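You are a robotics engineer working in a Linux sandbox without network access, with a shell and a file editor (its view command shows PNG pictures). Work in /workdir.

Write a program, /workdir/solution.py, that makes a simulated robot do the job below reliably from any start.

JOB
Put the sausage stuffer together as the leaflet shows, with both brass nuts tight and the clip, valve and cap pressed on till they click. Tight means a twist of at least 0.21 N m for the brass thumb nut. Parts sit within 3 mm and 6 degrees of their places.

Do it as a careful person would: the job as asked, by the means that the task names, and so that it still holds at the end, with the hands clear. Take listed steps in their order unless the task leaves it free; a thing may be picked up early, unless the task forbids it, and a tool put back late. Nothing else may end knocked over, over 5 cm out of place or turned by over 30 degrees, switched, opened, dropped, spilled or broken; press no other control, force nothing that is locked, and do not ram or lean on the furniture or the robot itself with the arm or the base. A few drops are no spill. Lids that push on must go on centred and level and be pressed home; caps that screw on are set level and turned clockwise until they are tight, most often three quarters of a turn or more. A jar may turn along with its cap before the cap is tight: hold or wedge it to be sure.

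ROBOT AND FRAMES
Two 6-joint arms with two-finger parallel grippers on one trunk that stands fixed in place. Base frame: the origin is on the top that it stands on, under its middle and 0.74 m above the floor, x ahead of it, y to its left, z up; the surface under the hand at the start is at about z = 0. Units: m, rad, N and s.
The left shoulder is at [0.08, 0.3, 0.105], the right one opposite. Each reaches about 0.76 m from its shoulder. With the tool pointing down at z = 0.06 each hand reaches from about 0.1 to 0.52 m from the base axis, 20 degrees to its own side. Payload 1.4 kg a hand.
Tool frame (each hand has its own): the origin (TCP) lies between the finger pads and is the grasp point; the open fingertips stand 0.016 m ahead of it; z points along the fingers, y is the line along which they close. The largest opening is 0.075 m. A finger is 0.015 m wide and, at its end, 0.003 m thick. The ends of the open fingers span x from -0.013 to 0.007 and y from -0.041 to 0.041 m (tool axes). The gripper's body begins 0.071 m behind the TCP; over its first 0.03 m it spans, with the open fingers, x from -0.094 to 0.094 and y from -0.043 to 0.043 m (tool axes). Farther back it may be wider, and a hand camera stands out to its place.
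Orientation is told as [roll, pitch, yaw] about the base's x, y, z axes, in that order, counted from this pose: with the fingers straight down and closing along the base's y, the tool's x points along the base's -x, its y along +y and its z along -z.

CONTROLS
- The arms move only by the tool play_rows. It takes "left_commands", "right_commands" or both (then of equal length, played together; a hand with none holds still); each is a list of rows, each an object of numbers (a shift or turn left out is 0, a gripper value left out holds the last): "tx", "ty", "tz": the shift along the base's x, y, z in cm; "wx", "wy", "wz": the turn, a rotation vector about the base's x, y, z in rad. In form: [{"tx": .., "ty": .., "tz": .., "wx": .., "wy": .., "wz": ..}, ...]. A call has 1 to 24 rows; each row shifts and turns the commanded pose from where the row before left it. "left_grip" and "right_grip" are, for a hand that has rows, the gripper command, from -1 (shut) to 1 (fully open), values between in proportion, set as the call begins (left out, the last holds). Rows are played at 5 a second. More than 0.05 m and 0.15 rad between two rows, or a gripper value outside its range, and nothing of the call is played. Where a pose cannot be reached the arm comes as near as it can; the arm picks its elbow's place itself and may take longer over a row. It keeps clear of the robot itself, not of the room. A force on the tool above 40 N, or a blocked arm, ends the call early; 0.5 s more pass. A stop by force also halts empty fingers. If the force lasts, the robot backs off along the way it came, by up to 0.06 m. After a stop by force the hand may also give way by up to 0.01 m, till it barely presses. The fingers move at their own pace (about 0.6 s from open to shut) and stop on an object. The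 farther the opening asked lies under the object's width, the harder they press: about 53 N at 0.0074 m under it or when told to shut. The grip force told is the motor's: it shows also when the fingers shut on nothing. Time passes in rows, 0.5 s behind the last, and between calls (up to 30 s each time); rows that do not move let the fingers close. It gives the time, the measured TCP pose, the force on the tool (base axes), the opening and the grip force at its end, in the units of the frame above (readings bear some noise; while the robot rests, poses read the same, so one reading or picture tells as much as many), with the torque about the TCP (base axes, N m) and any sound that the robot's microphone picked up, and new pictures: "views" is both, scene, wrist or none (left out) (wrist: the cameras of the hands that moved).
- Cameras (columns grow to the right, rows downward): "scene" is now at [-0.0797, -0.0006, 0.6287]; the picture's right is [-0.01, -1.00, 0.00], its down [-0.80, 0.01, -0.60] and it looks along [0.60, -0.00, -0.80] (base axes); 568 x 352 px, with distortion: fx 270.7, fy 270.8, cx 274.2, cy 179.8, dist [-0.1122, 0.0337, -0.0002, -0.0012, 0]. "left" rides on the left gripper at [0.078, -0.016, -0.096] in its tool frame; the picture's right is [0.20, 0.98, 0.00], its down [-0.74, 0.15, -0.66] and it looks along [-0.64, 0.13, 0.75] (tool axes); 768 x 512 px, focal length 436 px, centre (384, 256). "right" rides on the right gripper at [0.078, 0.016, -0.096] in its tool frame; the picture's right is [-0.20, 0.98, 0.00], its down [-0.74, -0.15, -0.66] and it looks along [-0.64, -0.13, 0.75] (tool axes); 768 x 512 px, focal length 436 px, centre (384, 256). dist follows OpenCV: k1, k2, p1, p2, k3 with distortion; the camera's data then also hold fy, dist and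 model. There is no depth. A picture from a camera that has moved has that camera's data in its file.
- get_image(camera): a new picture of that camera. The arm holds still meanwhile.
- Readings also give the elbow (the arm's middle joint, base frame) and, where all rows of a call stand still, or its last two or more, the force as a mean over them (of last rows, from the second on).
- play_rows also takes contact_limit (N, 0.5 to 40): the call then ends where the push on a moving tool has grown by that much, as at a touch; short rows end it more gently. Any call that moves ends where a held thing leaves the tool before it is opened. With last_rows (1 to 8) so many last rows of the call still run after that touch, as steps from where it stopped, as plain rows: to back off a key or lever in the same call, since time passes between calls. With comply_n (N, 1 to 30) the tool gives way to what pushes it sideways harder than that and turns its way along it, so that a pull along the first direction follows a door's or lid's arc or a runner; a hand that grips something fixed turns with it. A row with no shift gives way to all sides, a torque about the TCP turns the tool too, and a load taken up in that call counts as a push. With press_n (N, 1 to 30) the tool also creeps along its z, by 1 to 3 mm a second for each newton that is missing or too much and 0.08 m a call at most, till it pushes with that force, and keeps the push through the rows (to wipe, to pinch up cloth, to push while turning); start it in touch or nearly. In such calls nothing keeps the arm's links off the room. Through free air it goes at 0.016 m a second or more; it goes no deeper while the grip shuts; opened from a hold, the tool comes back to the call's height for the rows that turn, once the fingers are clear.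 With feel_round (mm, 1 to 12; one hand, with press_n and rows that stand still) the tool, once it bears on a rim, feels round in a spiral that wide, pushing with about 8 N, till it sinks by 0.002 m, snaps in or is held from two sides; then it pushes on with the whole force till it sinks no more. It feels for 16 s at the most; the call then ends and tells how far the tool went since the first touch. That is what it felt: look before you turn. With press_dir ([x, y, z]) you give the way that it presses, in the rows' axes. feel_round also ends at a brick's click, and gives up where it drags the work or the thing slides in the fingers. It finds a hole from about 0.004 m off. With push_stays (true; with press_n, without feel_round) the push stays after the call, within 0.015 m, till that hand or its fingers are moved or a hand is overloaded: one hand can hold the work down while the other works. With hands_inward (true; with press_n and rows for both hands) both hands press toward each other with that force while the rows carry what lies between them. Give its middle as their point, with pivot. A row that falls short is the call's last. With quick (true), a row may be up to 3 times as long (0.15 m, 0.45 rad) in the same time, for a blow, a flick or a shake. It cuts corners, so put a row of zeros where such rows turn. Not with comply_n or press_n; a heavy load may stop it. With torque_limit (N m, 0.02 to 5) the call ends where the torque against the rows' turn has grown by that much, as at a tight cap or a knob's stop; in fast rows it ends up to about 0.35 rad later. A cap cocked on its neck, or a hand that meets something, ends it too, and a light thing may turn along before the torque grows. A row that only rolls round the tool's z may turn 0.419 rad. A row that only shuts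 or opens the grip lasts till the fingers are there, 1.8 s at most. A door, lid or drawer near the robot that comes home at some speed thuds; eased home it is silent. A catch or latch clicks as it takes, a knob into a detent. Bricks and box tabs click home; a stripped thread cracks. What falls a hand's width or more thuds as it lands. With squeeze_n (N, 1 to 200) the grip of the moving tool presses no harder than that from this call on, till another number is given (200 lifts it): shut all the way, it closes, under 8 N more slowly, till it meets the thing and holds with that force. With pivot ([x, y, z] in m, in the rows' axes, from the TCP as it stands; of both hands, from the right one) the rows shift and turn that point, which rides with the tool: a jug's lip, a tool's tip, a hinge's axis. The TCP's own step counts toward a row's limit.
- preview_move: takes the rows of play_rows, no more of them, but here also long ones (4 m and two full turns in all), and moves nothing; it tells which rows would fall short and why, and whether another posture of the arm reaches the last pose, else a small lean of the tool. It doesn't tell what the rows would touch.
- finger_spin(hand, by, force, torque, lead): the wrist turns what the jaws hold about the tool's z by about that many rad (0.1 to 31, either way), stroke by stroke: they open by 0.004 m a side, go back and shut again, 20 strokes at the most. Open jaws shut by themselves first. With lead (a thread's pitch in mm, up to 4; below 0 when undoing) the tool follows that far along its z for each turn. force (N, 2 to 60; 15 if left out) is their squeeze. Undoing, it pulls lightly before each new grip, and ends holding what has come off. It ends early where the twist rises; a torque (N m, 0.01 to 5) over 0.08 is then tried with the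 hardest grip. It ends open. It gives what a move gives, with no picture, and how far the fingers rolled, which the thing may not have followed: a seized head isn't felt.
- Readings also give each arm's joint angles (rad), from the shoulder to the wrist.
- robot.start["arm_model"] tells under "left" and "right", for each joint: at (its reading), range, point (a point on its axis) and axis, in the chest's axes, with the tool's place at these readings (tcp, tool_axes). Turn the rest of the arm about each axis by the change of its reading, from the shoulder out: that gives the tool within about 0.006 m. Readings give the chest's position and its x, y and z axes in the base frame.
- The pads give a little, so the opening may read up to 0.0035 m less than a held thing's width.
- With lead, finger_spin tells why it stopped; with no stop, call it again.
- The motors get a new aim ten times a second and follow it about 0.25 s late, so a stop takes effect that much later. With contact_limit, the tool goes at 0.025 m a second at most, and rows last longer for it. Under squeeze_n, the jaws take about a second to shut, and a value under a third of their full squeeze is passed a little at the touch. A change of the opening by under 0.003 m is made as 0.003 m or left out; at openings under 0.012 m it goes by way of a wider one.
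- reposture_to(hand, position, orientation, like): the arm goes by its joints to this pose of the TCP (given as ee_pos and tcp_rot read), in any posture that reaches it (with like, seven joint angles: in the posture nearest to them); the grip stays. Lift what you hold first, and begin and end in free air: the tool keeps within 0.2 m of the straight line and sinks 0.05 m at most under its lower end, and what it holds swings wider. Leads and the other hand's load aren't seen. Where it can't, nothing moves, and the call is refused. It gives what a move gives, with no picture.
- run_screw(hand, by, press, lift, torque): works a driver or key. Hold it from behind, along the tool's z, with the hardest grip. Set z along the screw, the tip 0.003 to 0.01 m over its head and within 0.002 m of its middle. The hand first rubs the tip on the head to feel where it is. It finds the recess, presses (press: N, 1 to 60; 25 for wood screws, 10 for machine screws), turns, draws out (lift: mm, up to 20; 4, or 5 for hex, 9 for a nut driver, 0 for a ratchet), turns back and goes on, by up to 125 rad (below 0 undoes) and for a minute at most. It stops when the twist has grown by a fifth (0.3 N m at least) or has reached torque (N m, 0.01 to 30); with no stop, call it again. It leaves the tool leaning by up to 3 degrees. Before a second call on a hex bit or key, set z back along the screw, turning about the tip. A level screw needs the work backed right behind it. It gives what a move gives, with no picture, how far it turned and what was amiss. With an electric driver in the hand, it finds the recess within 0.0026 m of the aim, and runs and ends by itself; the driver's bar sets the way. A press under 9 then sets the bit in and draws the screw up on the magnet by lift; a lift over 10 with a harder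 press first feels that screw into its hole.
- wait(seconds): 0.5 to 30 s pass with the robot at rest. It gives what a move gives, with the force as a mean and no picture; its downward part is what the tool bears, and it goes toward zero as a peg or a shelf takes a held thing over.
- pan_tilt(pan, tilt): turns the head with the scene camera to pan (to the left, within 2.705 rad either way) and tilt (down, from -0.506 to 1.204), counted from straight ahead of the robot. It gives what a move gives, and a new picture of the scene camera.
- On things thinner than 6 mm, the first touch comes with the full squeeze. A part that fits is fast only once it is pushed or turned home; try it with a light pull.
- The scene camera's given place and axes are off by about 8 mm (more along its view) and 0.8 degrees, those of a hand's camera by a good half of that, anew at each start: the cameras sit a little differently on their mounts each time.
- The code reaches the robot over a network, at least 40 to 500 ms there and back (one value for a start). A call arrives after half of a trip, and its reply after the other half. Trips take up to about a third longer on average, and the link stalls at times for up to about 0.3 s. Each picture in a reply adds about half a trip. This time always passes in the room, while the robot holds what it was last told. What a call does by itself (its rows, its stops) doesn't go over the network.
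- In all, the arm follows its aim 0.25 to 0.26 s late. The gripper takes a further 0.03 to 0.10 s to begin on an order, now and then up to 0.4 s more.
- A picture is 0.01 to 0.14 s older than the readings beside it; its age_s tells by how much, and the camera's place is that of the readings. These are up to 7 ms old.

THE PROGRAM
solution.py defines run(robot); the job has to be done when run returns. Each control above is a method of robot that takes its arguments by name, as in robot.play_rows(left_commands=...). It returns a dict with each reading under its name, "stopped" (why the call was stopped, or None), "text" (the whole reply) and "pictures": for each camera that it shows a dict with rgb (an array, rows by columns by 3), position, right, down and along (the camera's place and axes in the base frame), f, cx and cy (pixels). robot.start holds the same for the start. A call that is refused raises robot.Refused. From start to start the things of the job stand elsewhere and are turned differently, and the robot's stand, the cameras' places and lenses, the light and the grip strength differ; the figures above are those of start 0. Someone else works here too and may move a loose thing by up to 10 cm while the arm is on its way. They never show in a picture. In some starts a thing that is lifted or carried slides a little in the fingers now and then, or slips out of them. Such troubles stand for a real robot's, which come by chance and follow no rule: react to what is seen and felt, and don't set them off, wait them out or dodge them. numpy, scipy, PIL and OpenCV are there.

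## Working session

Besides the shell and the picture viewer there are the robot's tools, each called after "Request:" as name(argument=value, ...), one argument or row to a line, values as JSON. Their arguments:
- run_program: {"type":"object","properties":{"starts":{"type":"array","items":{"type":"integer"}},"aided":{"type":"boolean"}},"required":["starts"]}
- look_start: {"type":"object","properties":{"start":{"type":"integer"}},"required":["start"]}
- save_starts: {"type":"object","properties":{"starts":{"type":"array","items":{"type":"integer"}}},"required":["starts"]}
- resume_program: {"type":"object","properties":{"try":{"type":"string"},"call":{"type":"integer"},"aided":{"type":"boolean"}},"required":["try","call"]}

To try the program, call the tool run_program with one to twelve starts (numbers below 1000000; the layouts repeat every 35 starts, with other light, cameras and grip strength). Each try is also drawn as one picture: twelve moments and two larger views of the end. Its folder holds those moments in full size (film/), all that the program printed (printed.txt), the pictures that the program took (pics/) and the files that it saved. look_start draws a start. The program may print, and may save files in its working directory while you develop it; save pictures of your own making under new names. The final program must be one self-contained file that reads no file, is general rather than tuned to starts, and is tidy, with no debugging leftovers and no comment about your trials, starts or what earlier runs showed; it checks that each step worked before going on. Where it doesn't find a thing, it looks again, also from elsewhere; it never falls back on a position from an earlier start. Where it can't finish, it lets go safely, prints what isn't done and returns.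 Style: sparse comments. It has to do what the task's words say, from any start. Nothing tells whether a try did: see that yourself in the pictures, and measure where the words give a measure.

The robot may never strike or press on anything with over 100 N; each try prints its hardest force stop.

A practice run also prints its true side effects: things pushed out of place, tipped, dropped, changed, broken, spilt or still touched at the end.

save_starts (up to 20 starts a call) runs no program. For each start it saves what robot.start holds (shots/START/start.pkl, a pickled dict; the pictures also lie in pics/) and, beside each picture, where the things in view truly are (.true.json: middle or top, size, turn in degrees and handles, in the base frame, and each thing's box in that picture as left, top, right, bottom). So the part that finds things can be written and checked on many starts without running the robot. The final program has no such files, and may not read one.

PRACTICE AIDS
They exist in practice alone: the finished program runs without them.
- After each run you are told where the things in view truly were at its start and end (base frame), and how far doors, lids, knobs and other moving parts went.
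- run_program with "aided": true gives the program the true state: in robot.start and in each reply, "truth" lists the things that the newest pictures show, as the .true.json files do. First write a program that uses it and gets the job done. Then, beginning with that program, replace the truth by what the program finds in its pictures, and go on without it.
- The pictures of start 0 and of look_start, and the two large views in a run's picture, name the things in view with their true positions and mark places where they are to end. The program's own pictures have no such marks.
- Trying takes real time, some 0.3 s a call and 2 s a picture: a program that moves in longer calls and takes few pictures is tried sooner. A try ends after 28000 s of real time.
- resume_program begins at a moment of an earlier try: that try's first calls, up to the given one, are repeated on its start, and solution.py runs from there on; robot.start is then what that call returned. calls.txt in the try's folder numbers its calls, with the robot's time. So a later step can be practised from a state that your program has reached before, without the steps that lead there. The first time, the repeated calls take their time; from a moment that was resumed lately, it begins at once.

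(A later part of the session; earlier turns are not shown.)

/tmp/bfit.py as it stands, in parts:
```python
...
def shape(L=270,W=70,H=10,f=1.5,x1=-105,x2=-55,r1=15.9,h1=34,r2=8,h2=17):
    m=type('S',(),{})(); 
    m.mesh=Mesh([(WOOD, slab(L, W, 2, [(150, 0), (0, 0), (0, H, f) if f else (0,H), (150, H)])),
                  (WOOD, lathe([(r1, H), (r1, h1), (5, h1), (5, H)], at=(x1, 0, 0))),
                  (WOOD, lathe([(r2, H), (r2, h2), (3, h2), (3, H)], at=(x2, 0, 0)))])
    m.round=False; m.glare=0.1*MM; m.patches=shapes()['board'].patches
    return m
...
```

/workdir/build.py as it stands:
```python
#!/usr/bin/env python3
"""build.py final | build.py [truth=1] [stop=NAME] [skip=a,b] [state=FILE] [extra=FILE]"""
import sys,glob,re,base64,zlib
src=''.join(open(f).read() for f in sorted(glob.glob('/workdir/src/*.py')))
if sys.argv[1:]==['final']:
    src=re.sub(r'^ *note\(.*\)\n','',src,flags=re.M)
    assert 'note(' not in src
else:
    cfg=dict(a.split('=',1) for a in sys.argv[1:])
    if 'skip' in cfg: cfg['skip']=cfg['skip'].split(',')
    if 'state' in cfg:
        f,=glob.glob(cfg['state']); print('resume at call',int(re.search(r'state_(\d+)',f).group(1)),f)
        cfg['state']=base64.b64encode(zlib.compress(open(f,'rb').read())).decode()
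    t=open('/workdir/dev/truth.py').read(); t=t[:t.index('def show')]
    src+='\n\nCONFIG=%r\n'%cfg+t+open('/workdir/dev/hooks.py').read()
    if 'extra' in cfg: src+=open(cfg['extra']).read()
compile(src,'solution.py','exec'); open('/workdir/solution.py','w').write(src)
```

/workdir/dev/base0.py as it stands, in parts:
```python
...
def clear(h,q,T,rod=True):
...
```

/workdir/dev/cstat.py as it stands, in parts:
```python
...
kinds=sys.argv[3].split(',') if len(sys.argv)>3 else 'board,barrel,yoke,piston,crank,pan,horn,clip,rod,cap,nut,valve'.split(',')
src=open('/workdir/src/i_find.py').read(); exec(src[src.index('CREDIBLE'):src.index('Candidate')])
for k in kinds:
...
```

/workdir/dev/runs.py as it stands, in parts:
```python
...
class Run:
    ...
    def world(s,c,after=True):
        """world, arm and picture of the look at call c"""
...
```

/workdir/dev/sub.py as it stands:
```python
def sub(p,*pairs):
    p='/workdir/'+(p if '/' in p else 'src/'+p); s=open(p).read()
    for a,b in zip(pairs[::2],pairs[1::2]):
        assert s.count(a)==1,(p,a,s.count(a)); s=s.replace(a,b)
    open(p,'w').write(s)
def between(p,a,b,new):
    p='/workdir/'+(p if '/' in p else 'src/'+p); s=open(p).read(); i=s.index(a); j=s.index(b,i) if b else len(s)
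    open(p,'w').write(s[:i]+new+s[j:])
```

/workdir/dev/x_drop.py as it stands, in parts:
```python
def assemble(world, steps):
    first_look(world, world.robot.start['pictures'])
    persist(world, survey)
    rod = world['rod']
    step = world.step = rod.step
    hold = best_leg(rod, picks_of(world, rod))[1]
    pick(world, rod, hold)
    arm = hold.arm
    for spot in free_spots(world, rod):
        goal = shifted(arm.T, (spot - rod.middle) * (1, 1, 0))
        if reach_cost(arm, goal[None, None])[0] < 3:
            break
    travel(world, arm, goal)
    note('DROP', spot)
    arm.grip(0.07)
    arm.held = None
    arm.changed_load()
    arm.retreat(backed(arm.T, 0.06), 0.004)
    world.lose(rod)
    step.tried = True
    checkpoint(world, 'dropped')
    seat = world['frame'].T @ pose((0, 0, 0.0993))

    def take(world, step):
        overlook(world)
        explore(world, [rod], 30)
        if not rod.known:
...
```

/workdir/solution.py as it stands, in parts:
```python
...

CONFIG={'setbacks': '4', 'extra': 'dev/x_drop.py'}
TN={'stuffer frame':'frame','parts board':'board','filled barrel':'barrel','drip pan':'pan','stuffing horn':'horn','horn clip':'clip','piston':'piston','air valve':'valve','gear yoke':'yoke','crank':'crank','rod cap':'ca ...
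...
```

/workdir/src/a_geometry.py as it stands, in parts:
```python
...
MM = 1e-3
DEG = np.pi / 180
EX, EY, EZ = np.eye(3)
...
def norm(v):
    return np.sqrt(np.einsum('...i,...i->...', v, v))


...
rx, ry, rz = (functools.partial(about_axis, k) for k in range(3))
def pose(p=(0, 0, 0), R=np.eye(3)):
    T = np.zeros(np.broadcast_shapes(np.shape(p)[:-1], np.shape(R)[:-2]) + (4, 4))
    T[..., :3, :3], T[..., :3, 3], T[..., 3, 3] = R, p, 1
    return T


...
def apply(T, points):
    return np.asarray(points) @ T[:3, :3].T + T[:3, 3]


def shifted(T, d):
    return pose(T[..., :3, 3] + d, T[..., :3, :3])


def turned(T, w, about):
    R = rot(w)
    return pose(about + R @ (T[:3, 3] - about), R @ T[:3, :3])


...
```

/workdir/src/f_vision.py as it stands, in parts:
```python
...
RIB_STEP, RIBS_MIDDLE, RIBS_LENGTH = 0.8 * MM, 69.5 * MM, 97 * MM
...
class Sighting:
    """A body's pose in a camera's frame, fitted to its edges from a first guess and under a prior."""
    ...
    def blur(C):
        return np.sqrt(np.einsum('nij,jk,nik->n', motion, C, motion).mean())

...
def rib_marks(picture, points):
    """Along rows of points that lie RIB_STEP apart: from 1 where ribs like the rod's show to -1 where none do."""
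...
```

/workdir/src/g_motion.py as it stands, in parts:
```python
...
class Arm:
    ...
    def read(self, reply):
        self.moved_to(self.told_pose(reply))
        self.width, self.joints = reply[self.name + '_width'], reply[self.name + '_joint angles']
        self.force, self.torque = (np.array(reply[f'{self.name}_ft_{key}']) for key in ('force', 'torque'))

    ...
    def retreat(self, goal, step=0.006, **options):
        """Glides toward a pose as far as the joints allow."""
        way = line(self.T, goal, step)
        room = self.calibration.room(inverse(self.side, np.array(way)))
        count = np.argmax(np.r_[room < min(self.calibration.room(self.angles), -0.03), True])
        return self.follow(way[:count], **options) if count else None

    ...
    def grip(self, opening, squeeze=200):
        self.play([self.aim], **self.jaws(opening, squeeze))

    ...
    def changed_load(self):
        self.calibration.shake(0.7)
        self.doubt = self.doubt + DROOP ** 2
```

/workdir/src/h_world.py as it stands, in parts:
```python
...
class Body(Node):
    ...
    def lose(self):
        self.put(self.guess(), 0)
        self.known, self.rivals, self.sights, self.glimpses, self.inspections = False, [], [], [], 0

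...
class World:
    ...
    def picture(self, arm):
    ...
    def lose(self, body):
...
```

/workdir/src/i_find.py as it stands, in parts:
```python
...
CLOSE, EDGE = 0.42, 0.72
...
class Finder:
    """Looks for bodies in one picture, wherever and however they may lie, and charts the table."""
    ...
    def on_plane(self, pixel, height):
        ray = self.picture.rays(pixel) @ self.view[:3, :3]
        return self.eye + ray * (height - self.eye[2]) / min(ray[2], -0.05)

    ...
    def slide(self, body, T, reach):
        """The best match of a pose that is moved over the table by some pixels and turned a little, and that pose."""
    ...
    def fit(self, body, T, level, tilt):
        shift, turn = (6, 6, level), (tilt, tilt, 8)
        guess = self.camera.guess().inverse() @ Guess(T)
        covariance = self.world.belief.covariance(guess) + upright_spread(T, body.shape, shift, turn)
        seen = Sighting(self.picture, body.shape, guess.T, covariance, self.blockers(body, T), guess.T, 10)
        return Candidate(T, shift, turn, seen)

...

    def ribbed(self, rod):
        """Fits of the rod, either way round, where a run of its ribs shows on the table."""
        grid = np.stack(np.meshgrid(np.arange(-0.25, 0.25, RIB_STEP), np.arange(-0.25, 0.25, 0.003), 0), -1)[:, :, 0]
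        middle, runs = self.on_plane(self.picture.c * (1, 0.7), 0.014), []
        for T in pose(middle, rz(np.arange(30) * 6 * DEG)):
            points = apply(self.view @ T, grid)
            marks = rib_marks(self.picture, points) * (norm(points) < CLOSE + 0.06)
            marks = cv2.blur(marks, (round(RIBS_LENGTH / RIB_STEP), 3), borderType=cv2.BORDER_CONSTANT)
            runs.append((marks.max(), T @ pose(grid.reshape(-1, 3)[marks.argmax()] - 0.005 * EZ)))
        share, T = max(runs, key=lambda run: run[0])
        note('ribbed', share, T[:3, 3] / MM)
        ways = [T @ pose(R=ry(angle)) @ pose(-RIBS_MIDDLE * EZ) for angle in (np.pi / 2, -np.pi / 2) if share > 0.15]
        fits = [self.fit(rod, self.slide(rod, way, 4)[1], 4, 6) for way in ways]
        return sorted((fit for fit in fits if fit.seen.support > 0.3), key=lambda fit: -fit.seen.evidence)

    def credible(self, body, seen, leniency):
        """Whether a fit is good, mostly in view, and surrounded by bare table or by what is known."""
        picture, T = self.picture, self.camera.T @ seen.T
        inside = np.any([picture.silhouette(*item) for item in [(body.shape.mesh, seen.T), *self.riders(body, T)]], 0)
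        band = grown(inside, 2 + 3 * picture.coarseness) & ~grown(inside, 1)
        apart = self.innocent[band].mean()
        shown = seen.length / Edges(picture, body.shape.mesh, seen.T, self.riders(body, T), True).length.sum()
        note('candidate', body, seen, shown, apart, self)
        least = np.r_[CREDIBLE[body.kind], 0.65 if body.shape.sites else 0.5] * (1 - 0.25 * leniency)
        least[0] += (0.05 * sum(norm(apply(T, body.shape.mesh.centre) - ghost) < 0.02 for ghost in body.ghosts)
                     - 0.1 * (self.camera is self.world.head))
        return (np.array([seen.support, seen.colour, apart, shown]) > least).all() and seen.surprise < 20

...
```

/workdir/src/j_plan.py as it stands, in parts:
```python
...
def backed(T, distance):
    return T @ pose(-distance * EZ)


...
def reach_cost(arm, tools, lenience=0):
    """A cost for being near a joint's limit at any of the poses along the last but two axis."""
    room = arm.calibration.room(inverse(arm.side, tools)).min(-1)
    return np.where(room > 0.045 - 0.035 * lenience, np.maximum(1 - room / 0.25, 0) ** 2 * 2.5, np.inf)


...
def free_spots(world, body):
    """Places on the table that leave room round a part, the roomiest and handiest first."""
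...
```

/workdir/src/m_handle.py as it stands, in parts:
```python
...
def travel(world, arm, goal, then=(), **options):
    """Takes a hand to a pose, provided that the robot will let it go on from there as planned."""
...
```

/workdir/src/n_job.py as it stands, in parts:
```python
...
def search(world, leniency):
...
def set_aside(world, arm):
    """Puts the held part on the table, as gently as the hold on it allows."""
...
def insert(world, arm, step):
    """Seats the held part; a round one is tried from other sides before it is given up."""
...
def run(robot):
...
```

View /tmp/m.png

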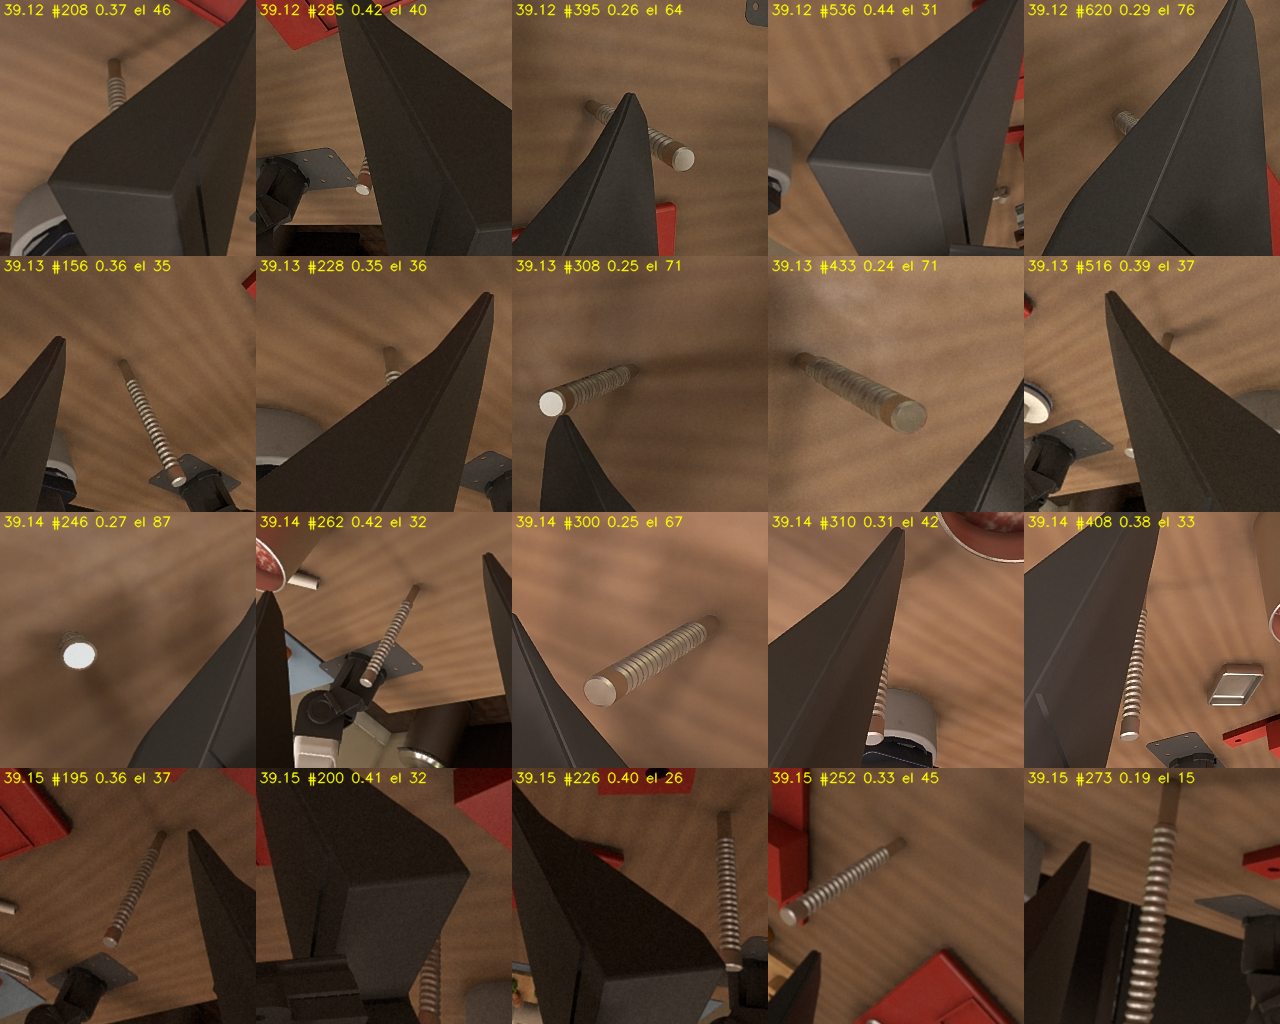

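```bash
cd /workdir && python3 - <<'E'
import sys; sys.path.insert(0,'dev')
from sub import *
s=open('src/i_find.py').read()
a=s.index('    def ribbed(self, rod):'); b=s.index('    def credible(')
new='''    def rib_runs(self):
        """The best run of ribs in each level direction and upright: its share of ribs and the rod's poses there."""
        def marks_at(points):
            points = apply(self.view, points)
            return rib_marks(self.picture, points) * (norm(points) < CLOSE + 0.06)

        middle, across = self.on_plane(self.picture.c * (1, 0.7), 0.014), np.arange(-0.25, 0.25, 0.003)
        grid = np.stack(np.meshgrid(np.arange(-0.25, 0.25, RIB_STEP), across, 0), -1)[:, :, 0]
        ways = pose(R=ry(np.array([90, -90]) * DEG)) @ pose(-RIBS_MIDDLE * EZ)
        for T in pose(middle, rz(np.arange(30) * 6 * DEG)):
            shares = cv2.blur(marks_at(apply(T, grid)), (round(RIBS_LENGTH / RIB_STEP), 3),
                              borderType=cv2.BORDER_CONSTANT)
            yield shares.max(), T @ pose(grid.reshape(-1, 3)[shares.argmax()] - 0.005 * EZ) @ ways
        feet = middle * (1, 1, 0) + np.array(list(itertools.product(across, across, [0])))
        heights = RIBS_MIDDLE + np.arange(-RIBS_LENGTH / 2, RIBS_LENGTH / 2, RIB_STEP)
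        shares = marks_at(feet[:, None] + heights[:, None] * EZ).mean(1)
        shares = cv2.blur(shares.reshape(len(across), -1), (3, 3))
        yield shares.max(), pose(feet[[shares.argmax()]])

    def ribbed(self, rod):
        """Fits of the rod where a run of its ribs shows on the table, best first."""
        runs = list(self.rib_runs())
        runs = [max(runs[:-1], key=lambda run: run[0]), runs[-1]]
        note('ribbed', *[x for share, ways in runs for x in (share, ways[0, :3, 3] / MM)])
        fits = [self.fit(rod, self.slide(rod, T, 4)[1], *((4, 6) if abs(T[2, 2]) < 0.5 else (0.4, 0.4)))
                for share, ways in runs for T in ways if share > 0.15]
        note(*[str(fit.seen) + ' ev %.0f' % fit.seen.evidence for fit in fits])
        return sorted((fit for fit in fits if fit.seen.support > 0.3), key=lambda fit: -fit.seen.evidence)

'''
open('src/i_find.py','w').write(s[:a]+new+s[b:])
E
grep -n "^def ry" -A4 src/a_geometry.py; grep -n "^def pose" -A10 src/a_geometry.py; grep -n "^ry\|^rz\|^def rz" src/a_geometry.py
cat > /tmp/v.py <<'E'
exec(open('/workdir/dev/runs.py').read())
out=[]
def note(*a):
    if a and (a[0]=='ribbed' or 'sup' in str(a[0])): out.append(' '.join('%.2f'%x if isinstance(x,(float,np.floating)) else str(np.round(x)) if isinstance(x,np.ndarray) else x for x in a))
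Sighting.__str__ = lambda s: 'sup %.2f col %.2f len %d' % (s.support, s.colour, s.length)
for n in sys.argv[1:]:
    R=Run(n); c0=int(re.search(r'state_(\d+)',glob.glob(R.d+'/state_*dropped.pkl')[0]).group(1)); k=0
    for c in [c for c in sorted(R.looks) if c>c0][:45]:
        w,arm,pic=R.world(c,False); out.clear(); t=time.time()
        f=Finder(w,pic,arm.camera); fits=f.ribbed(w['rod'])
        if len(out)>1: print(n,c,'%.1fs'%(time.time()-t),' | '.join(out), '=>',[np.round(apply(arm.camera.T@x.seen.T,w['rod'].shape.mesh.centre)/MM) for x in fits[:1]])
E
python3 /tmp/v.py 39.12 39.13 > /tmp/a.txt & python3 /tmp/v.py 39.14 39.15 > /tmp/b.txt; wait; cat /tmp/a.txt /tmp/b.txt | cut -c1-260
```

```text
52:def pose(p=(0, 0, 0), R=np.eye(3)):
53-    T = np.zeros(np.broadcast_shapes(np.shape(p)[:-1], np.shape(R)[:-2]) + (4, 4))
54-    T[..., :3, :3], T[..., :3, 3], T[..., 3, 3] = R, p, 1
55-    return T
56-
57-
58-def inv(T):
59-    return np.linalg.inv(T)
60-
61-
62-def apply(T, points):
39.12 172 0.4s ribbed 0.04 [229.  10.   9.] 0.31 [170.  49.   0.] | sup 0.00 col 0.00 len 0 ev -0 => []
39.12 230 0.5s ribbed 0.02 [284.  17.   9.] 0.65 [172.  44.   0.] | sup 0.55 col 0.37 len 227 ev 74 => [array([167.,  68.,  64.])]
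39.12 420 0.5s ribbed 0.01 [ 351. -216.    9.] 0.89 [168.  78.   0.] | sup 0.57 col 0.39 len 275 ev 96 => [array([168.,  79.,  64.])]
39.13 156 0.6s ribbed 0.03 [231. 126.   9.] 0.93 [139.   5.   0.] | sup 0.54 col 0.60 len 288 ev 103 => [array([135., -11.,  64.])]
39.14 218 0.5s ribbed 0.01 [382.  83.   9.] 0.84 [148.  92.   0.] | sup 0.80 col 0.65 len 167 ev 105 => [array([144., 102.,  64.])]
39.14 262 0.5s ribbed 0.01 [ 333. -137.    9.] 0.82 [144. 100.   0.] | sup 0.85 col 0.66 len 242 ev 165 => [array([144., 100.,  64.])]
39.14 408 0.4s ribbed 0.01 [ 96. 281.   9.] 0.79 [147.  98.   0.] | sup 0.78 col 0.62 len 79 ev 49 => [array([146.,  99.,  65.])]
39.14 446 0.4s ribbed 0.02 [ 294. -167.    9.] 0.15 [144.  99.   0.] | sup 0.77 col 0.26 len 109 ev 57 => [array([145.,  99.,  65.])]
39.15 195 0.5s ribbed 0.02 [ 373. -166.    9.] 0.80 [181. -29.   0.] | sup 0.73 col 0.34 len 275 ev 136 => [array([181., -29.,  64.])]
39.15 252 0.6s ribbed 0.01 [ 152. -233.    9.] 0.79 [176. -31.   0.] | sup 0.67 col 0.65 len 315 ev 158 => [array([179., -33.,  66.])]
39.15 273 0.5s ribbed 0.01 [-37.  49.   9.] 0.97 [160. -42.   0.] | sup 0.56 col 0.51 len 537 ev 195 => [array([172., -34.,  65.])]
39.15 293 0.5s ribbed 0.01 [ 65. 254.   9.] 0.79 [180. -29.   0.] | sup 0.66 col 0.62 len 330 ev 159 => [array([179., -29.,  65.])]
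39.15 304 0.5s ribbed 0.01 [ -51. -123.    9.] 0.85 [178. -28.   0.] | sup 0.68 col 0.57 len 255 ev 125 => [array([179., -27.,  64.])]
39.15 345 0.5s ribbed 0.03 [271.  -7.   9.] 0.39 [184.  -2.   0.] | sup 0.58 col 0.67 len 169 ev 69 => [array([181., -29.,  65.])]
39.15 409 0.5s ribbed 0.01 [ 296. -283.    9.] 0.83 [178. -31.   0.] | sup 0.74 col 0.57 len 280 ev 155 => [array([180., -30.,  64.])]
```

```bash
cd /workdir && python3 - <<'E'
import sys; sys.path.insert(0,'dev')
from sub import *
sub('dev/x_drop.py',"""        if reach_cost(arm, goal[None, None])[0] < 3:
""","""        if world['frame'].middle[1] < 0.08:
            goal = turned(goal, 20 * DEG * goal[:3, 1], goal[:3, 3])
        if reach_cost(arm, goal[None, None])[0] < 3 and spot[0] > 0.2:
""")
E
./build.py setbacks=3 extra=dev/x_drop.py; rm -rf runs/038*/pics runs/039*/pics
```

```text
(no output)
```

Request:
run_program(
  starts=[12,13,14,16],
)

```text
start 12: the program ran to its end; ended at 307 s after 148 calls; force stops 0; side effects: none; picture: runs/040_start12/film.png
truly, at the start (base frame, m): stuffer frame middle [0.345, 0.057, 0.086], turned -89.0 degrees; drip pan middle [0.388, 0.44, 0.007], turned -89.0 degrees; filled barrel middle [0.425, 0.221, 0.048], turned -92.0 degrees; stuffing horn middle [0.271, 0.289, 0.012], turned -89.0 degrees; piston middle [0.481, 0.39, 0.018], turned -8.0 degrees; gear yoke middle [0.286, -0.17, 0.023], turned -19.0 degrees; toothed rod middle [0.444, -0.099, 0.075], turned -83.0 degrees; crank middle [0.207, -0.305, 0.01], turned 164.0 degrees; horn clip middle [0.315, 0.374, 0.009], turned 25.0 degrees; air valve middle [0.377, -0.269, 0.007], turned -173.0 degrees; brass thumb nut middle [0.322, -0.311, 0.009], turned 77.0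 degrees; brass thumb nut middle [0.451, -0.192, 0.019], turned -19.0 degrees; rod cap middle [0.491, -0.253, 0.021], turned 58.0 degrees; parts board middle [0.457, -0.203, 0.017], turned -83.0 degrees; drying arm middle [0.398, -0.497, 0.019], turned -90.0 degrees; drying arm middle [0.438, -0.497, 0.019], turned -90.0 degrees
truly, at the end (base frame, m): stuffer frame middle [0.345, 0.057, 0.086], turned -89.0 degrees; drip pan middle [0.388, 0.44, 0.007], turned -89.0 degrees; filled barrel middle [0.425, 0.221, 0.048], turned -92.0 degrees; stuffing horn middle [0.271, 0.289, 0.012], turned -89.0 degrees; piston middle [0.481, 0.39, 0.018], turned -8.0 degrees; gear yoke middle [0.286, -0.17, 0.023], turned -19.0 degrees; toothed rod middle [0.185, 0.116, 0.006], turned -38.0 degrees; crank middle [0.207, -0.305, 0.01], turned 164.0 degrees; horn clip middle [0.315, 0.374, 0.009], turned 25.0 degrees; air valve middle [0.377, -0.269, 0.007], turned -173.0 degrees; brass thumb nut middle [0.322, -0.311, 0.009], turned 77.0 degrees; brass thumb nut middle [0.451, -0.192, 0.019], turned -19.0 degrees; rod cap middle [0.491, -0.253, 0.021], turned 58.0 degrees; parts board middle [0.457, -0.203, 0.017], turned -83.0 degrees; leaflet middle [0.63, 0.075, 0.133], turned -90.0 degrees; broccoli rabe bundle middle [0.323, 0.555, 0.026], turned -20.0 degrees
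survey 264s 17 views
IndexError: tuple index out of range
calls 148 robot 306s real 302s cpu 77s MB 535

start 13: the program ran to its end; ended at 255 s after 123 calls; force stops 0; side effects: none; picture: runs/040_start13/film.png
truly, at the start (base frame, m): stuffer frame middle [0.357, 0.164, 0.086], turned -95.0 degrees; drip pan middle [0.407, 0.453, 0.007], turned 114.0 degrees; filled barrel middle [0.587, 0.46, 0.048], turned 31.0 degrees; stuffing horn middle [0.242, 0.327, 0.012], turned -92.0 degrees; piston middle [0.159, 0.23, 0.018], turned 103.0 degrees; gear yoke middle [0.274, -0.094, 0.023], turned -81.0 degrees; toothed rod middle [0.446, -0.045, 0.075], turned -92.0 degrees; crank middle [0.613, -0.182, 0.01], turned 64.0 degrees; horn clip middle [0.299, 0.393, 0.009], turned -14.0 degrees; air valve middle [0.356, -0.113, 0.007], turned 82.0 degrees; brass thumb nut middle [0.376, -0.025, 0.009], turned -23.0 degrees; brass thumb nut middle [0.474, -0.248, 0.019], turned -91.0 degrees; rod cap middle [0.336, -0.227, 0.011], turned -140.0 degrees; drying arm middle [0.398, -0.397, 0.019], turned -90.0 degrees; drying arm middle [0.438, -0.397, 0.019], turned -90.0 degrees; drying arm middle [0.358, -0.397, 0.019], turned -90.0 degrees
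truly, at the end (base frame, m): stuffer frame middle [0.357, 0.164, 0.086], turned -95.0 degrees; drip pan middle [0.407, 0.453, 0.007], turned 114.0 degrees; filled barrel middle [0.587, 0.46, 0.048], turned 31.0 degrees; stuffing horn middle [0.242, 0.327, 0.012], turned -92.0 degrees; piston middle [0.159, 0.23, 0.018], turned 103.0 degrees; gear yoke middle [0.274, -0.094, 0.023], turned -81.0 degrees; toothed rod middle [0.152, 0.003, 0.006], turned -121.0 degrees; crank middle [0.613, -0.182, 0.01], turned 64.0 degrees; horn clip middle [0.299, 0.393, 0.009], turned -14.0 degrees; air valve middle [0.356, -0.113, 0.007], turned 82.0 degrees; brass thumb nut middle [0.376, -0.025, 0.009], turned -23.0 degrees; brass thumb nut middle [0.474, -0.248, 0.019], turned -91.0 degrees; rod cap middle [0.336, -0.227, 0.011], turned -140.0 degrees; drying arm middle [0.278, -0.397, 0.019], turned -90.0 degrees; drying arm middle [0.318, -0.397, 0.019], turned -90.0 degrees; drying arm middle [0.358, -0.397, 0.019], turned -90.0 degrees
survey 204s 12 views
Not done, as a pose is out of reach: drip pan, barrel, horn, clip, piston, valve, yoke, first nut, second nut, rod, cap, crank
calls 123 robot 254s real 268s cpu 72s MB 534

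start 14: the program ran to its end; ended at 370 s after 193 calls; force stops 0; side effects: none; picture: runs/040_start14/film.png
truly, at the start (base frame, m): stuffer frame middle [0.364, -0.063, 0.086], turned 92.0 degrees; drip pan middle [0.176, -0.096, 0.007], turned 58.0 degrees; filled barrel middle [0.294, 0.126, 0.048], turned 86.0 degrees; stuffing horn middle [0.242, 0.236, 0.012], turned -54.0 degrees; piston middle [0.45, 0.211, 0.018], turned -73.0 degrees; gear yoke middle [0.215, -0.255, 0.023], turned 10.0 degrees; toothed rod middle [0.438, -0.22, 0.075], turned -90.0 degrees; horn clip middle [0.361, 0.292, 0.009], turned 51.0 degrees; air valve middle [0.241, -0.343, 0.007], turned -156.0 degrees; brass thumb nut middle [0.343, -0.348, 0.009], turned -92.0 degrees; brass thumb nut middle [0.526, -0.319, 0.009], turned 150.0 degrees; rod cap middle [0.402, 0.08, 0.011], turned -151.0 degrees; parts board middle [0.438, -0.325, 0.017], turned -90.0 degrees; broccoli rabe bundle middle [0.393, 0.455, 0.026], turned 50.0 degrees; broccoli rabe bundle middle [0.323, 0.455, 0.026], turned -20.0 degrees; serving board middle [0.323, 0.525, 0.006], turned -90.0 degrees
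truly, at the end (base frame, m): stuffer frame middle [0.364, -0.063, 0.086], turned 92.0 degrees; drip pan middle [0.176, -0.096, 0.007], turned 58.0 degrees; filled barrel middle [0.294, 0.126, 0.048], turned 86.0 degrees; stuffing horn middle [0.242, 0.236, 0.012], turned -54.0 degrees; piston middle [0.45, 0.211, 0.018], turned -73.0 degrees; gear yoke middle [0.215, -0.255, 0.023], turned 10.0 degrees; toothed rod middle [0.174, 0.1, 0.006], turned 33.0 degrees; crank middle [0.189, -0.365, 0.01], turned 157.0 degrees; horn clip middle [0.361, 0.292, 0.009], turned 51.0 degrees; air valve middle [0.241, -0.343, 0.007], turned -156.0 degrees; brass thumb nut middle [0.343, -0.348, 0.009], turned -92.0 degrees; brass thumb nut middle [0.526, -0.319, 0.009], turned 150.0 degrees; rod cap middle [0.402, 0.08, 0.011], turned -151.0 degrees; broccoli rabe bundle middle [0.253, 0.455, 0.026], turned -90.0 degrees; broccoli rabe bundle middle [0.323, 0.455, 0.026], turned -20.0 degrees; broccoli rabe bundle middle [0.393, 0.455, 0.026], turned 50.0 degrees
survey 317s 20 views
Not done, as a pose is out of reach: drip pan, barrel, horn, clip, piston, valve, yoke, first nut, second nut, rod, cap, crank
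calls 193 robot 370s real 350s cpu 77s MB 296

start 16: the program ran to its end; ended at 27 s after 15 calls; force stops 0; side effects: none; picture: runs/040_start16/film.png
truly, at the start (base frame, m): stuffer frame middle [0.409, 0.252, 0.086], turned -95.0 degrees; drip pan middle [0.225, 0.29, 0.007], turned -31.0 degrees; filled barrel middle [0.338, 0.427, 0.048], turned 114.0 degrees; stuffing horn middle [0.195, 0.436, 0.012], turned -95.0 degrees; piston middle [0.467, 0.586, 0.018], turned -139.0 degrees; gear yoke middle [0.17, 0.088, 0.023], turned 180.0 degrees; toothed rod middle [0.45, 0.101, 0.075], turned -93.0 degrees; crank middle [0.189, -0.053, 0.01], turned 4.0 degrees; horn clip middle [0.143, 0.525, 0.009], turned 157.0 degrees; air valve middle [0.35, 0.046, 0.007], turned -157.0 degrees; brass thumb nut middle [0.553, -0.066, 0.009], turned -174.0 degrees; brass thumb nut middle [0.302, 0.119, 0.009], turned -21.0 degrees; rod cap middle [0.291, 0.061, 0.011], turned -151.0 degrees; drying arm middle [0.398, -0.297, 0.019], turned -90.0 degrees; drying arm middle [0.438, -0.297, 0.019], turned -90.0 degrees; drying arm middle [0.358, -0.297, 0.019], turned -90.0 degrees
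truly, at the end (base frame, m): stuffer frame middle [0.409, 0.252, 0.086], turned -95.0 degrees; drip pan middle [0.225, 0.29, 0.007], turned -31.0 degrees; filled barrel middle [0.338, 0.427, 0.048], turned 114.0 degrees; stuffing horn middle [0.195, 0.436, 0.012], turned -95.0 degrees; piston middle [0.467, 0.586, 0.018], turned -139.0 degrees; gear yoke middle [0.17, 0.088, 0.023], turned 180.0 degrees; toothed rod middle [0.45, 0.101, 0.075], turned -93.0 degrees; crank middle [0.189, -0.053, 0.01], turned 4.0 degrees; horn clip middle [0.143, 0.525, 0.009], turned 157.0 degrees; air valve middle [0.35, 0.046, 0.007], turned -157.0 degrees; brass thumb nut middle [0.553, -0.066, 0.009], turned -174.0 degrees; brass thumb nut middle [0.302, 0.119, 0.009], turned -21.0 degrees; rod cap middle [0.291, 0.061, 0.011], turned -151.0 degrees; parts board middle [0.445, -0.004, 0.017], turned -93.0 degrees; leaflet middle [0.642, 0.25, 0.133], turned -90.0 degrees; rack beam middle [0.378, -0.423, 0.013], turned -90.0 degrees
IndexError: tuple index out of range
calls 15 robot 26s real 38s cpu 13s MB 524
```

```bash
cd /workdir && for s in 12 16; do grep -A30 Traceback runs/040_start$s/log.txt | tail -14 | cut -c1-170; grep ribbed runs/040_start$s/log.txt | tail -2; done; for s in 13 14; do sed -n '/DROP/,$p' runs/040_start$s/log.txt | grep -v "cand \|saw " | cut -c1-200| head -30; done; cat src/g_motion.py | sed -n 1,195p
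```

```text
    search(world, leniency)
    ~~~~~~^^^^^^^^^^^^^^^^^
  File "solution.py", line 2789, in search
    look_about(world, arm, leniency=leniency)
    ~~~~~~~~~~^^^^^^^^^^^^^^^^^^^^^^^^^^^^^^^
  File "solution.py", line 2746, in look_about
    scan(world, world.latest, arm.camera, leniency, found)
    ~~~~^^^^^^^^^^^^^^^^^^^^^^^^^^^^^^^^^^^^^^^^^^^^^^^^^^
  File "solution.py", line 1776, in scan
    finder.identify(body, leniency)
    ~~~~~~~~~~~~~~~^^^^^^^^^^^^^^^^
  File "solution.py", line 1714, in identify
    groups = [group for group in [self.ribbed(body)] if group]
                                  ~~~~~~~~~~~^^^^^^
    groups = [group for group in [self.ribbed(body)] if group]
  File "solution.py", line 1685, in ribbed
    anchor(world, arm)
    ~~~~~~^^^^^^^^^^^^
  File "solution.py", line 2824, in anchor
    look_about(world, arm)
    ~~~~~~~~~~^^^^^^^^^^^^
  File "solution.py", line 2746, in look_about
    scan(world, world.latest, arm.camera, leniency, found)
    ~~~~^^^^^^^^^^^^^^^^^^^^^^^^^^^^^^^^^^^^^^^^^^^^^^^^^^
  File "solution.py", line 1776, in scan
    finder.identify(body, leniency)
    ~~~~~~~~~~~~~~~^^^^^^^^^^^^^^^^
  File "solution.py", line 1714, in identify
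    groups = [group for group in [self.ribbed(body)] if group]
                                  ~~~~~~~~~~~^^^^^^
    groups = [group for group in [self.ribbed(body)] if group]
  File "solution.py", line 1685, in ribbed


# ---------------------------------------------------------------- moving an arm

TOOL_DOWN = np.diag([-1.0, 1, -1])
ROW_KEYS = ('tx', 'ty', 'tz', 'wx', 'wy', 'wz')
JOINT_WEIGHT = np.array([1.0, 1.0, 0.8, 0.5, 0.45, 0.3])
# By how much each joint trails its aim, how much that varies, and how far a load pulls it off (rad)
FRICTION = np.array([1.0, 2.0, 3.0, 8.5, 5.5, 7.0]) * 1e-3
SCATTER = np.array([1.0, 2.5, 3.0, 3.5, 2.5, 3.0]) * 1e-3
DROOP = np.array([1, 6, 10, 30, 20, 10]) * 1e-3
STIFFNESS = np.array([250, 300, 300, 30, 22, 12])


class Trouble(Exception):
    pass


class Missing(Trouble):
    def __init__(self, body):
        super().__init__(f'the {body.kind} is not where it was')
        self.body = body


def within_limits(q):
    if np.maximum(LOW - q, q - HIGH).max() > 0.12:
        raise Trouble('a pose is out of reach')
    return np.clip(q, LOW + 0.005, HIGH - 0.005)


class Arm:
    """Drives one soft arm so that its true tool, as calibrated, follows poses in the base frame."""

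    def __init__(self, world, name, start):
        self.world, self.name, self.side = world, name, 1 if name == 'left' else -1
        self.calibration = Calibration(world.belief, self.side, inverse(self.side, self.told_pose(start)))
        self.read(start)
        self.told_mount = inv(self.told_pose(start)) @ Picture(start['pictures'][name]).told
        self.camera = Camera(world.belief, self.told_mount, spread(4.5, 0.3), self.calibration)
        self.aim, self.bias, self.doubt = self.q, np.zeros(6), SCATTER ** 2
        self.held, self.grasped, self.held_width = None, None, 0
        self.barred, self.crowded = [], []

    def told_pose(self, reply):
        roll, pitch, yaw = reply[self.name + '_tcp_rot']
        return pose(reply[self.name + '_ee_pos'], rz(yaw) @ ry(pitch) @ rx(roll) @ TOOL_DOWN)

    def moved_to(self, told):
        self.calibration.moved_to(inverse(self.side, told))

    def read(self, reply):
        self.moved_to(self.told_pose(reply))
        self.width, self.joints = reply[self.name + '_width'], reply[self.name + '_joint angles']
        self.force, self.torque = (np.array(reply[f'{self.name}_ft_{key}']) for key in ('force', 'torque'))

    @property
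    def q(self):
        return self.calibration.q

    @property
    def T(self):
        return self.calibration.T

    @property
    def angles(self):
        return inverse(self.side, self.T)

    @property
    def gap_mm(self):
        return round(self.width / MM)

    @property
    def load(self):
        return apply(self.held.local, self.held.shape.cloud) if self.held else None

    @property
    def empty(self):
        return self.width < min(0.45 * self.held_width, 4 * MM)

    def play(self, aims, **options):
        """Sends joint aims as rows; gives the reason if the robot stopped early."""
        poses = [forward(self.side, self.aim)]
        for q in aims:
            poses += line(poses[-1], forward(self.side, q), 0.048, 0.145)
        for k in range(0, len(poses) - 1, 24):
            reply = self.world.call('play_rows', **self.rows(poses[k:k + 25]), **options)
            stopped = reply['stopped'] or ('a row fell short' if 'out of reach' in reply['text'] else None)
            if stopped:
                self.relax()
                return stopped
        self.aim = aims[-1]
        return None

    def rows(self, poses):
        steps = [np.r_[100 * (B[:3, 3] - A[:3, 3]), rotvec(B[:3, :3] @ A[:3, :3].T)] for A, B in zip(poses, poses[1:])]
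        return {self.name + '_commands': [dict(zip(ROW_KEYS, step.round(5).tolist())) for step in steps]}

    def allowed(self, poses):
        """Asks the robot's guard against self-collision about a way, and remembers the posture that it bars."""
        poses = np.array(poses)[np.unique(np.linspace(len(poses) - 1, 0, 24).round().astype(int))]
        aims = within_limits(np.array([self.aim] + [self.calibration.reading_for(T) + self.bias for T in poses]))
        verdict = self.world.call('preview_move', **self.rows(forward(self.side, aims)))['text']
        short = re.search(r'\(row (\d+)', verdict)
        if short:
            note('barred', self.name, verdict[:200])
            postures = self.crowded if 'other arm' in verdict else self.barred
            postures.append(inverse(self.side, poses[int(short[1]) - 1]))
        return not short

    def command(self, aim):
        """Sets the aim outright; rows only add to what the robot was last told."""
        self.aim = np.clip(aim, LOW + 0.005, HIGH - 0.005)
        T = forward(self.side, self.aim)
        R = T[:3, :3] @ TOOL_DOWN
        angles = np.arctan2(R[2, 1], R[2, 2]), -np.arcsin(R[2, 0]), np.arctan2(R[1, 0], R[0, 0])
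        try:
            self.world.call('reposture_to', hand=self.name, position=T[:3, 3].tolist(),
                            orientation=np.array(angles).tolist(), like=self.joints)
        except Trouble as trouble:
            note('RELAX', trouble)
            self.doubt = self.doubt + DROOP ** 2

    def relax(self):
        """Puts the aim, which a stop leaves unknown, where the arm is."""
        self.command(self.q + self.bias)

    def follow(self, poses, **options):
        return self.steer([self.calibration.reading_for(T) for T in poses], **options)

    def cruise(self, path, **options):
        """Follows a long way and sets the aim anew near its end, as the robot's sum of the rows drifts."""
        if len(path) > 6:
            start, stopped = self.q, self.follow(path[:-3], rest=0, free=False, **options)
            if stopped:
                return stopped
            self.command(self.aim)
            self.doubt, path = self.doubt + (DROOP * min(norm(self.q - start), 0.5)) ** 2, path[-3:]
        return self.follow(path, **options)

    def steer(self, readings, rest=2, wait=0, free=True, **options):
        """Moves through free air, leading each joint by its friction and learning its lasting error."""
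        aims, start, last = [], self.q, self.q
        lead = np.clip(self.aim - self.q - self.bias, -FRICTION, FRICTION)
        for q in readings:
            lead = lead + (FRICTION * np.sign(q - last) - lead) * np.minimum(abs(q - last) / 0.001, 1)
            aims.append(within_limits(q + self.bias + lead))
            last = q
        stopped = self.play([self.aim] * wait + aims + aims[-1:] * rest, **options)
        if free and not stopped:
            self.doubt = self.doubt + (0.35 * SCATTER) ** 2 + (DROOP * min(norm(self.q - start), 0.5)) ** 2
            gain = self.doubt / (self.doubt + SCATTER ** 2 + FRICTION ** 2 * (abs(self.q - start) < SCATTER))
            self.bias += gain * (self.aim - self.q - lead - self.bias)
            self.doubt *= 1 - gain
        return stopped

    def glide(self, goal, step=0.012, **options):
        return self.follow(line(self.T, goal, step), **options)

    def retreat(self, goal, step=0.006, **options):
        """Glides toward a pose as far as the joints allow."""
        way = line(self.T, goal, step)
        room = self.calibration.room(inverse(self.side, np.array(way)))
        count = np.argmax(np.r_[room < min(self.calibration.room(self.angles), -0.03), True])
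        return self.follow(way[:count], **options) if count else None

    def miss(self, goal, point):
        return apply(goal, point) - apply(self.T, point)

    def settle(self, goal, point=np.zeros(3), within=0.7 * MM, tries=4, **options):
        for _ in range(tries):
            if norm(self.miss(goal, point)) < within and norm(twist_between(self.T, goal)[3:]) < 0.8 * DEG:
                break
            if self.glide(goal, **options):
                break

    def lean(self, base, force, point):
        """Offsets the aim so that the joints' springs push a point of the tool with a force, and no other way."""
        points, axes, T = chain(self.side, self.q)
        aim = base + np.cross(axes, apply(T, point) - points[:6]) @ force / STIFFNESS
        return self.play([np.clip(q, LOW + 0.005, HIGH - 0.005) for q in ((self.aim + aim) / 2, aim, aim, aim)])

    def jaws(self, opening, squeeze=200):
        return {'squeeze_n': squeeze, self.name + '_grip': 2 * min(opening / FULL_OPENING, 1) - 1}

    def grip(self, opening, squeeze=200):
        self.play([self.aim], **self.jaws(opening, squeeze))

    def sliding(self, shift, turn):
        """The covariance of the held part's twist if it slides and swings between the pads."""
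        lever = adjoint(pose(self.grasped, inv(self.held.local)[:3, :3]))
        return lever @ spread((shift, 0.1, shift), (0.2 * turn, turn, 0.2 * turn)) @ lever.T

    def changed_load(self):
        self.calibration.shake(0.7)
        self.doubt = self.doubt + DROOP ** 2
```

```bash
cd /workdir && python3 - <<'E'
import sys; sys.path.insert(0,'dev')
from sub import *
sub('src/i_find.py',"note(*[str(fit.seen)","note('fits', *[str(fit.seen)")
s=open('dev/x_drop.py').read()
a=s.index('    for spot in free_spots'); b=s.index('    world.lose(rod)')
s=s[:a]+'''    if world['frame'].middle[1] < 0.08:
        set_aside(world, arm)
    else:
        for spot in free_spots(world, rod):
            goal = shifted(arm.T, (spot - rod.middle) * (1, 1, 0))
            if reach_cost(arm, goal[None, None])[0] < 3:
                break
        travel(world, arm, goal)
        arm.grip(0.07)
        arm.held = None
        arm.changed_load()
        arm.retreat(backed(arm.T, 0.06), 0.004)
    note('DROP', rod.middle)
'''+s[b:]
open('dev/x_drop.py','w').write(s)
E
./build.py setbacks=3 extra=dev/x_drop.py
```

```text
(no output)
```

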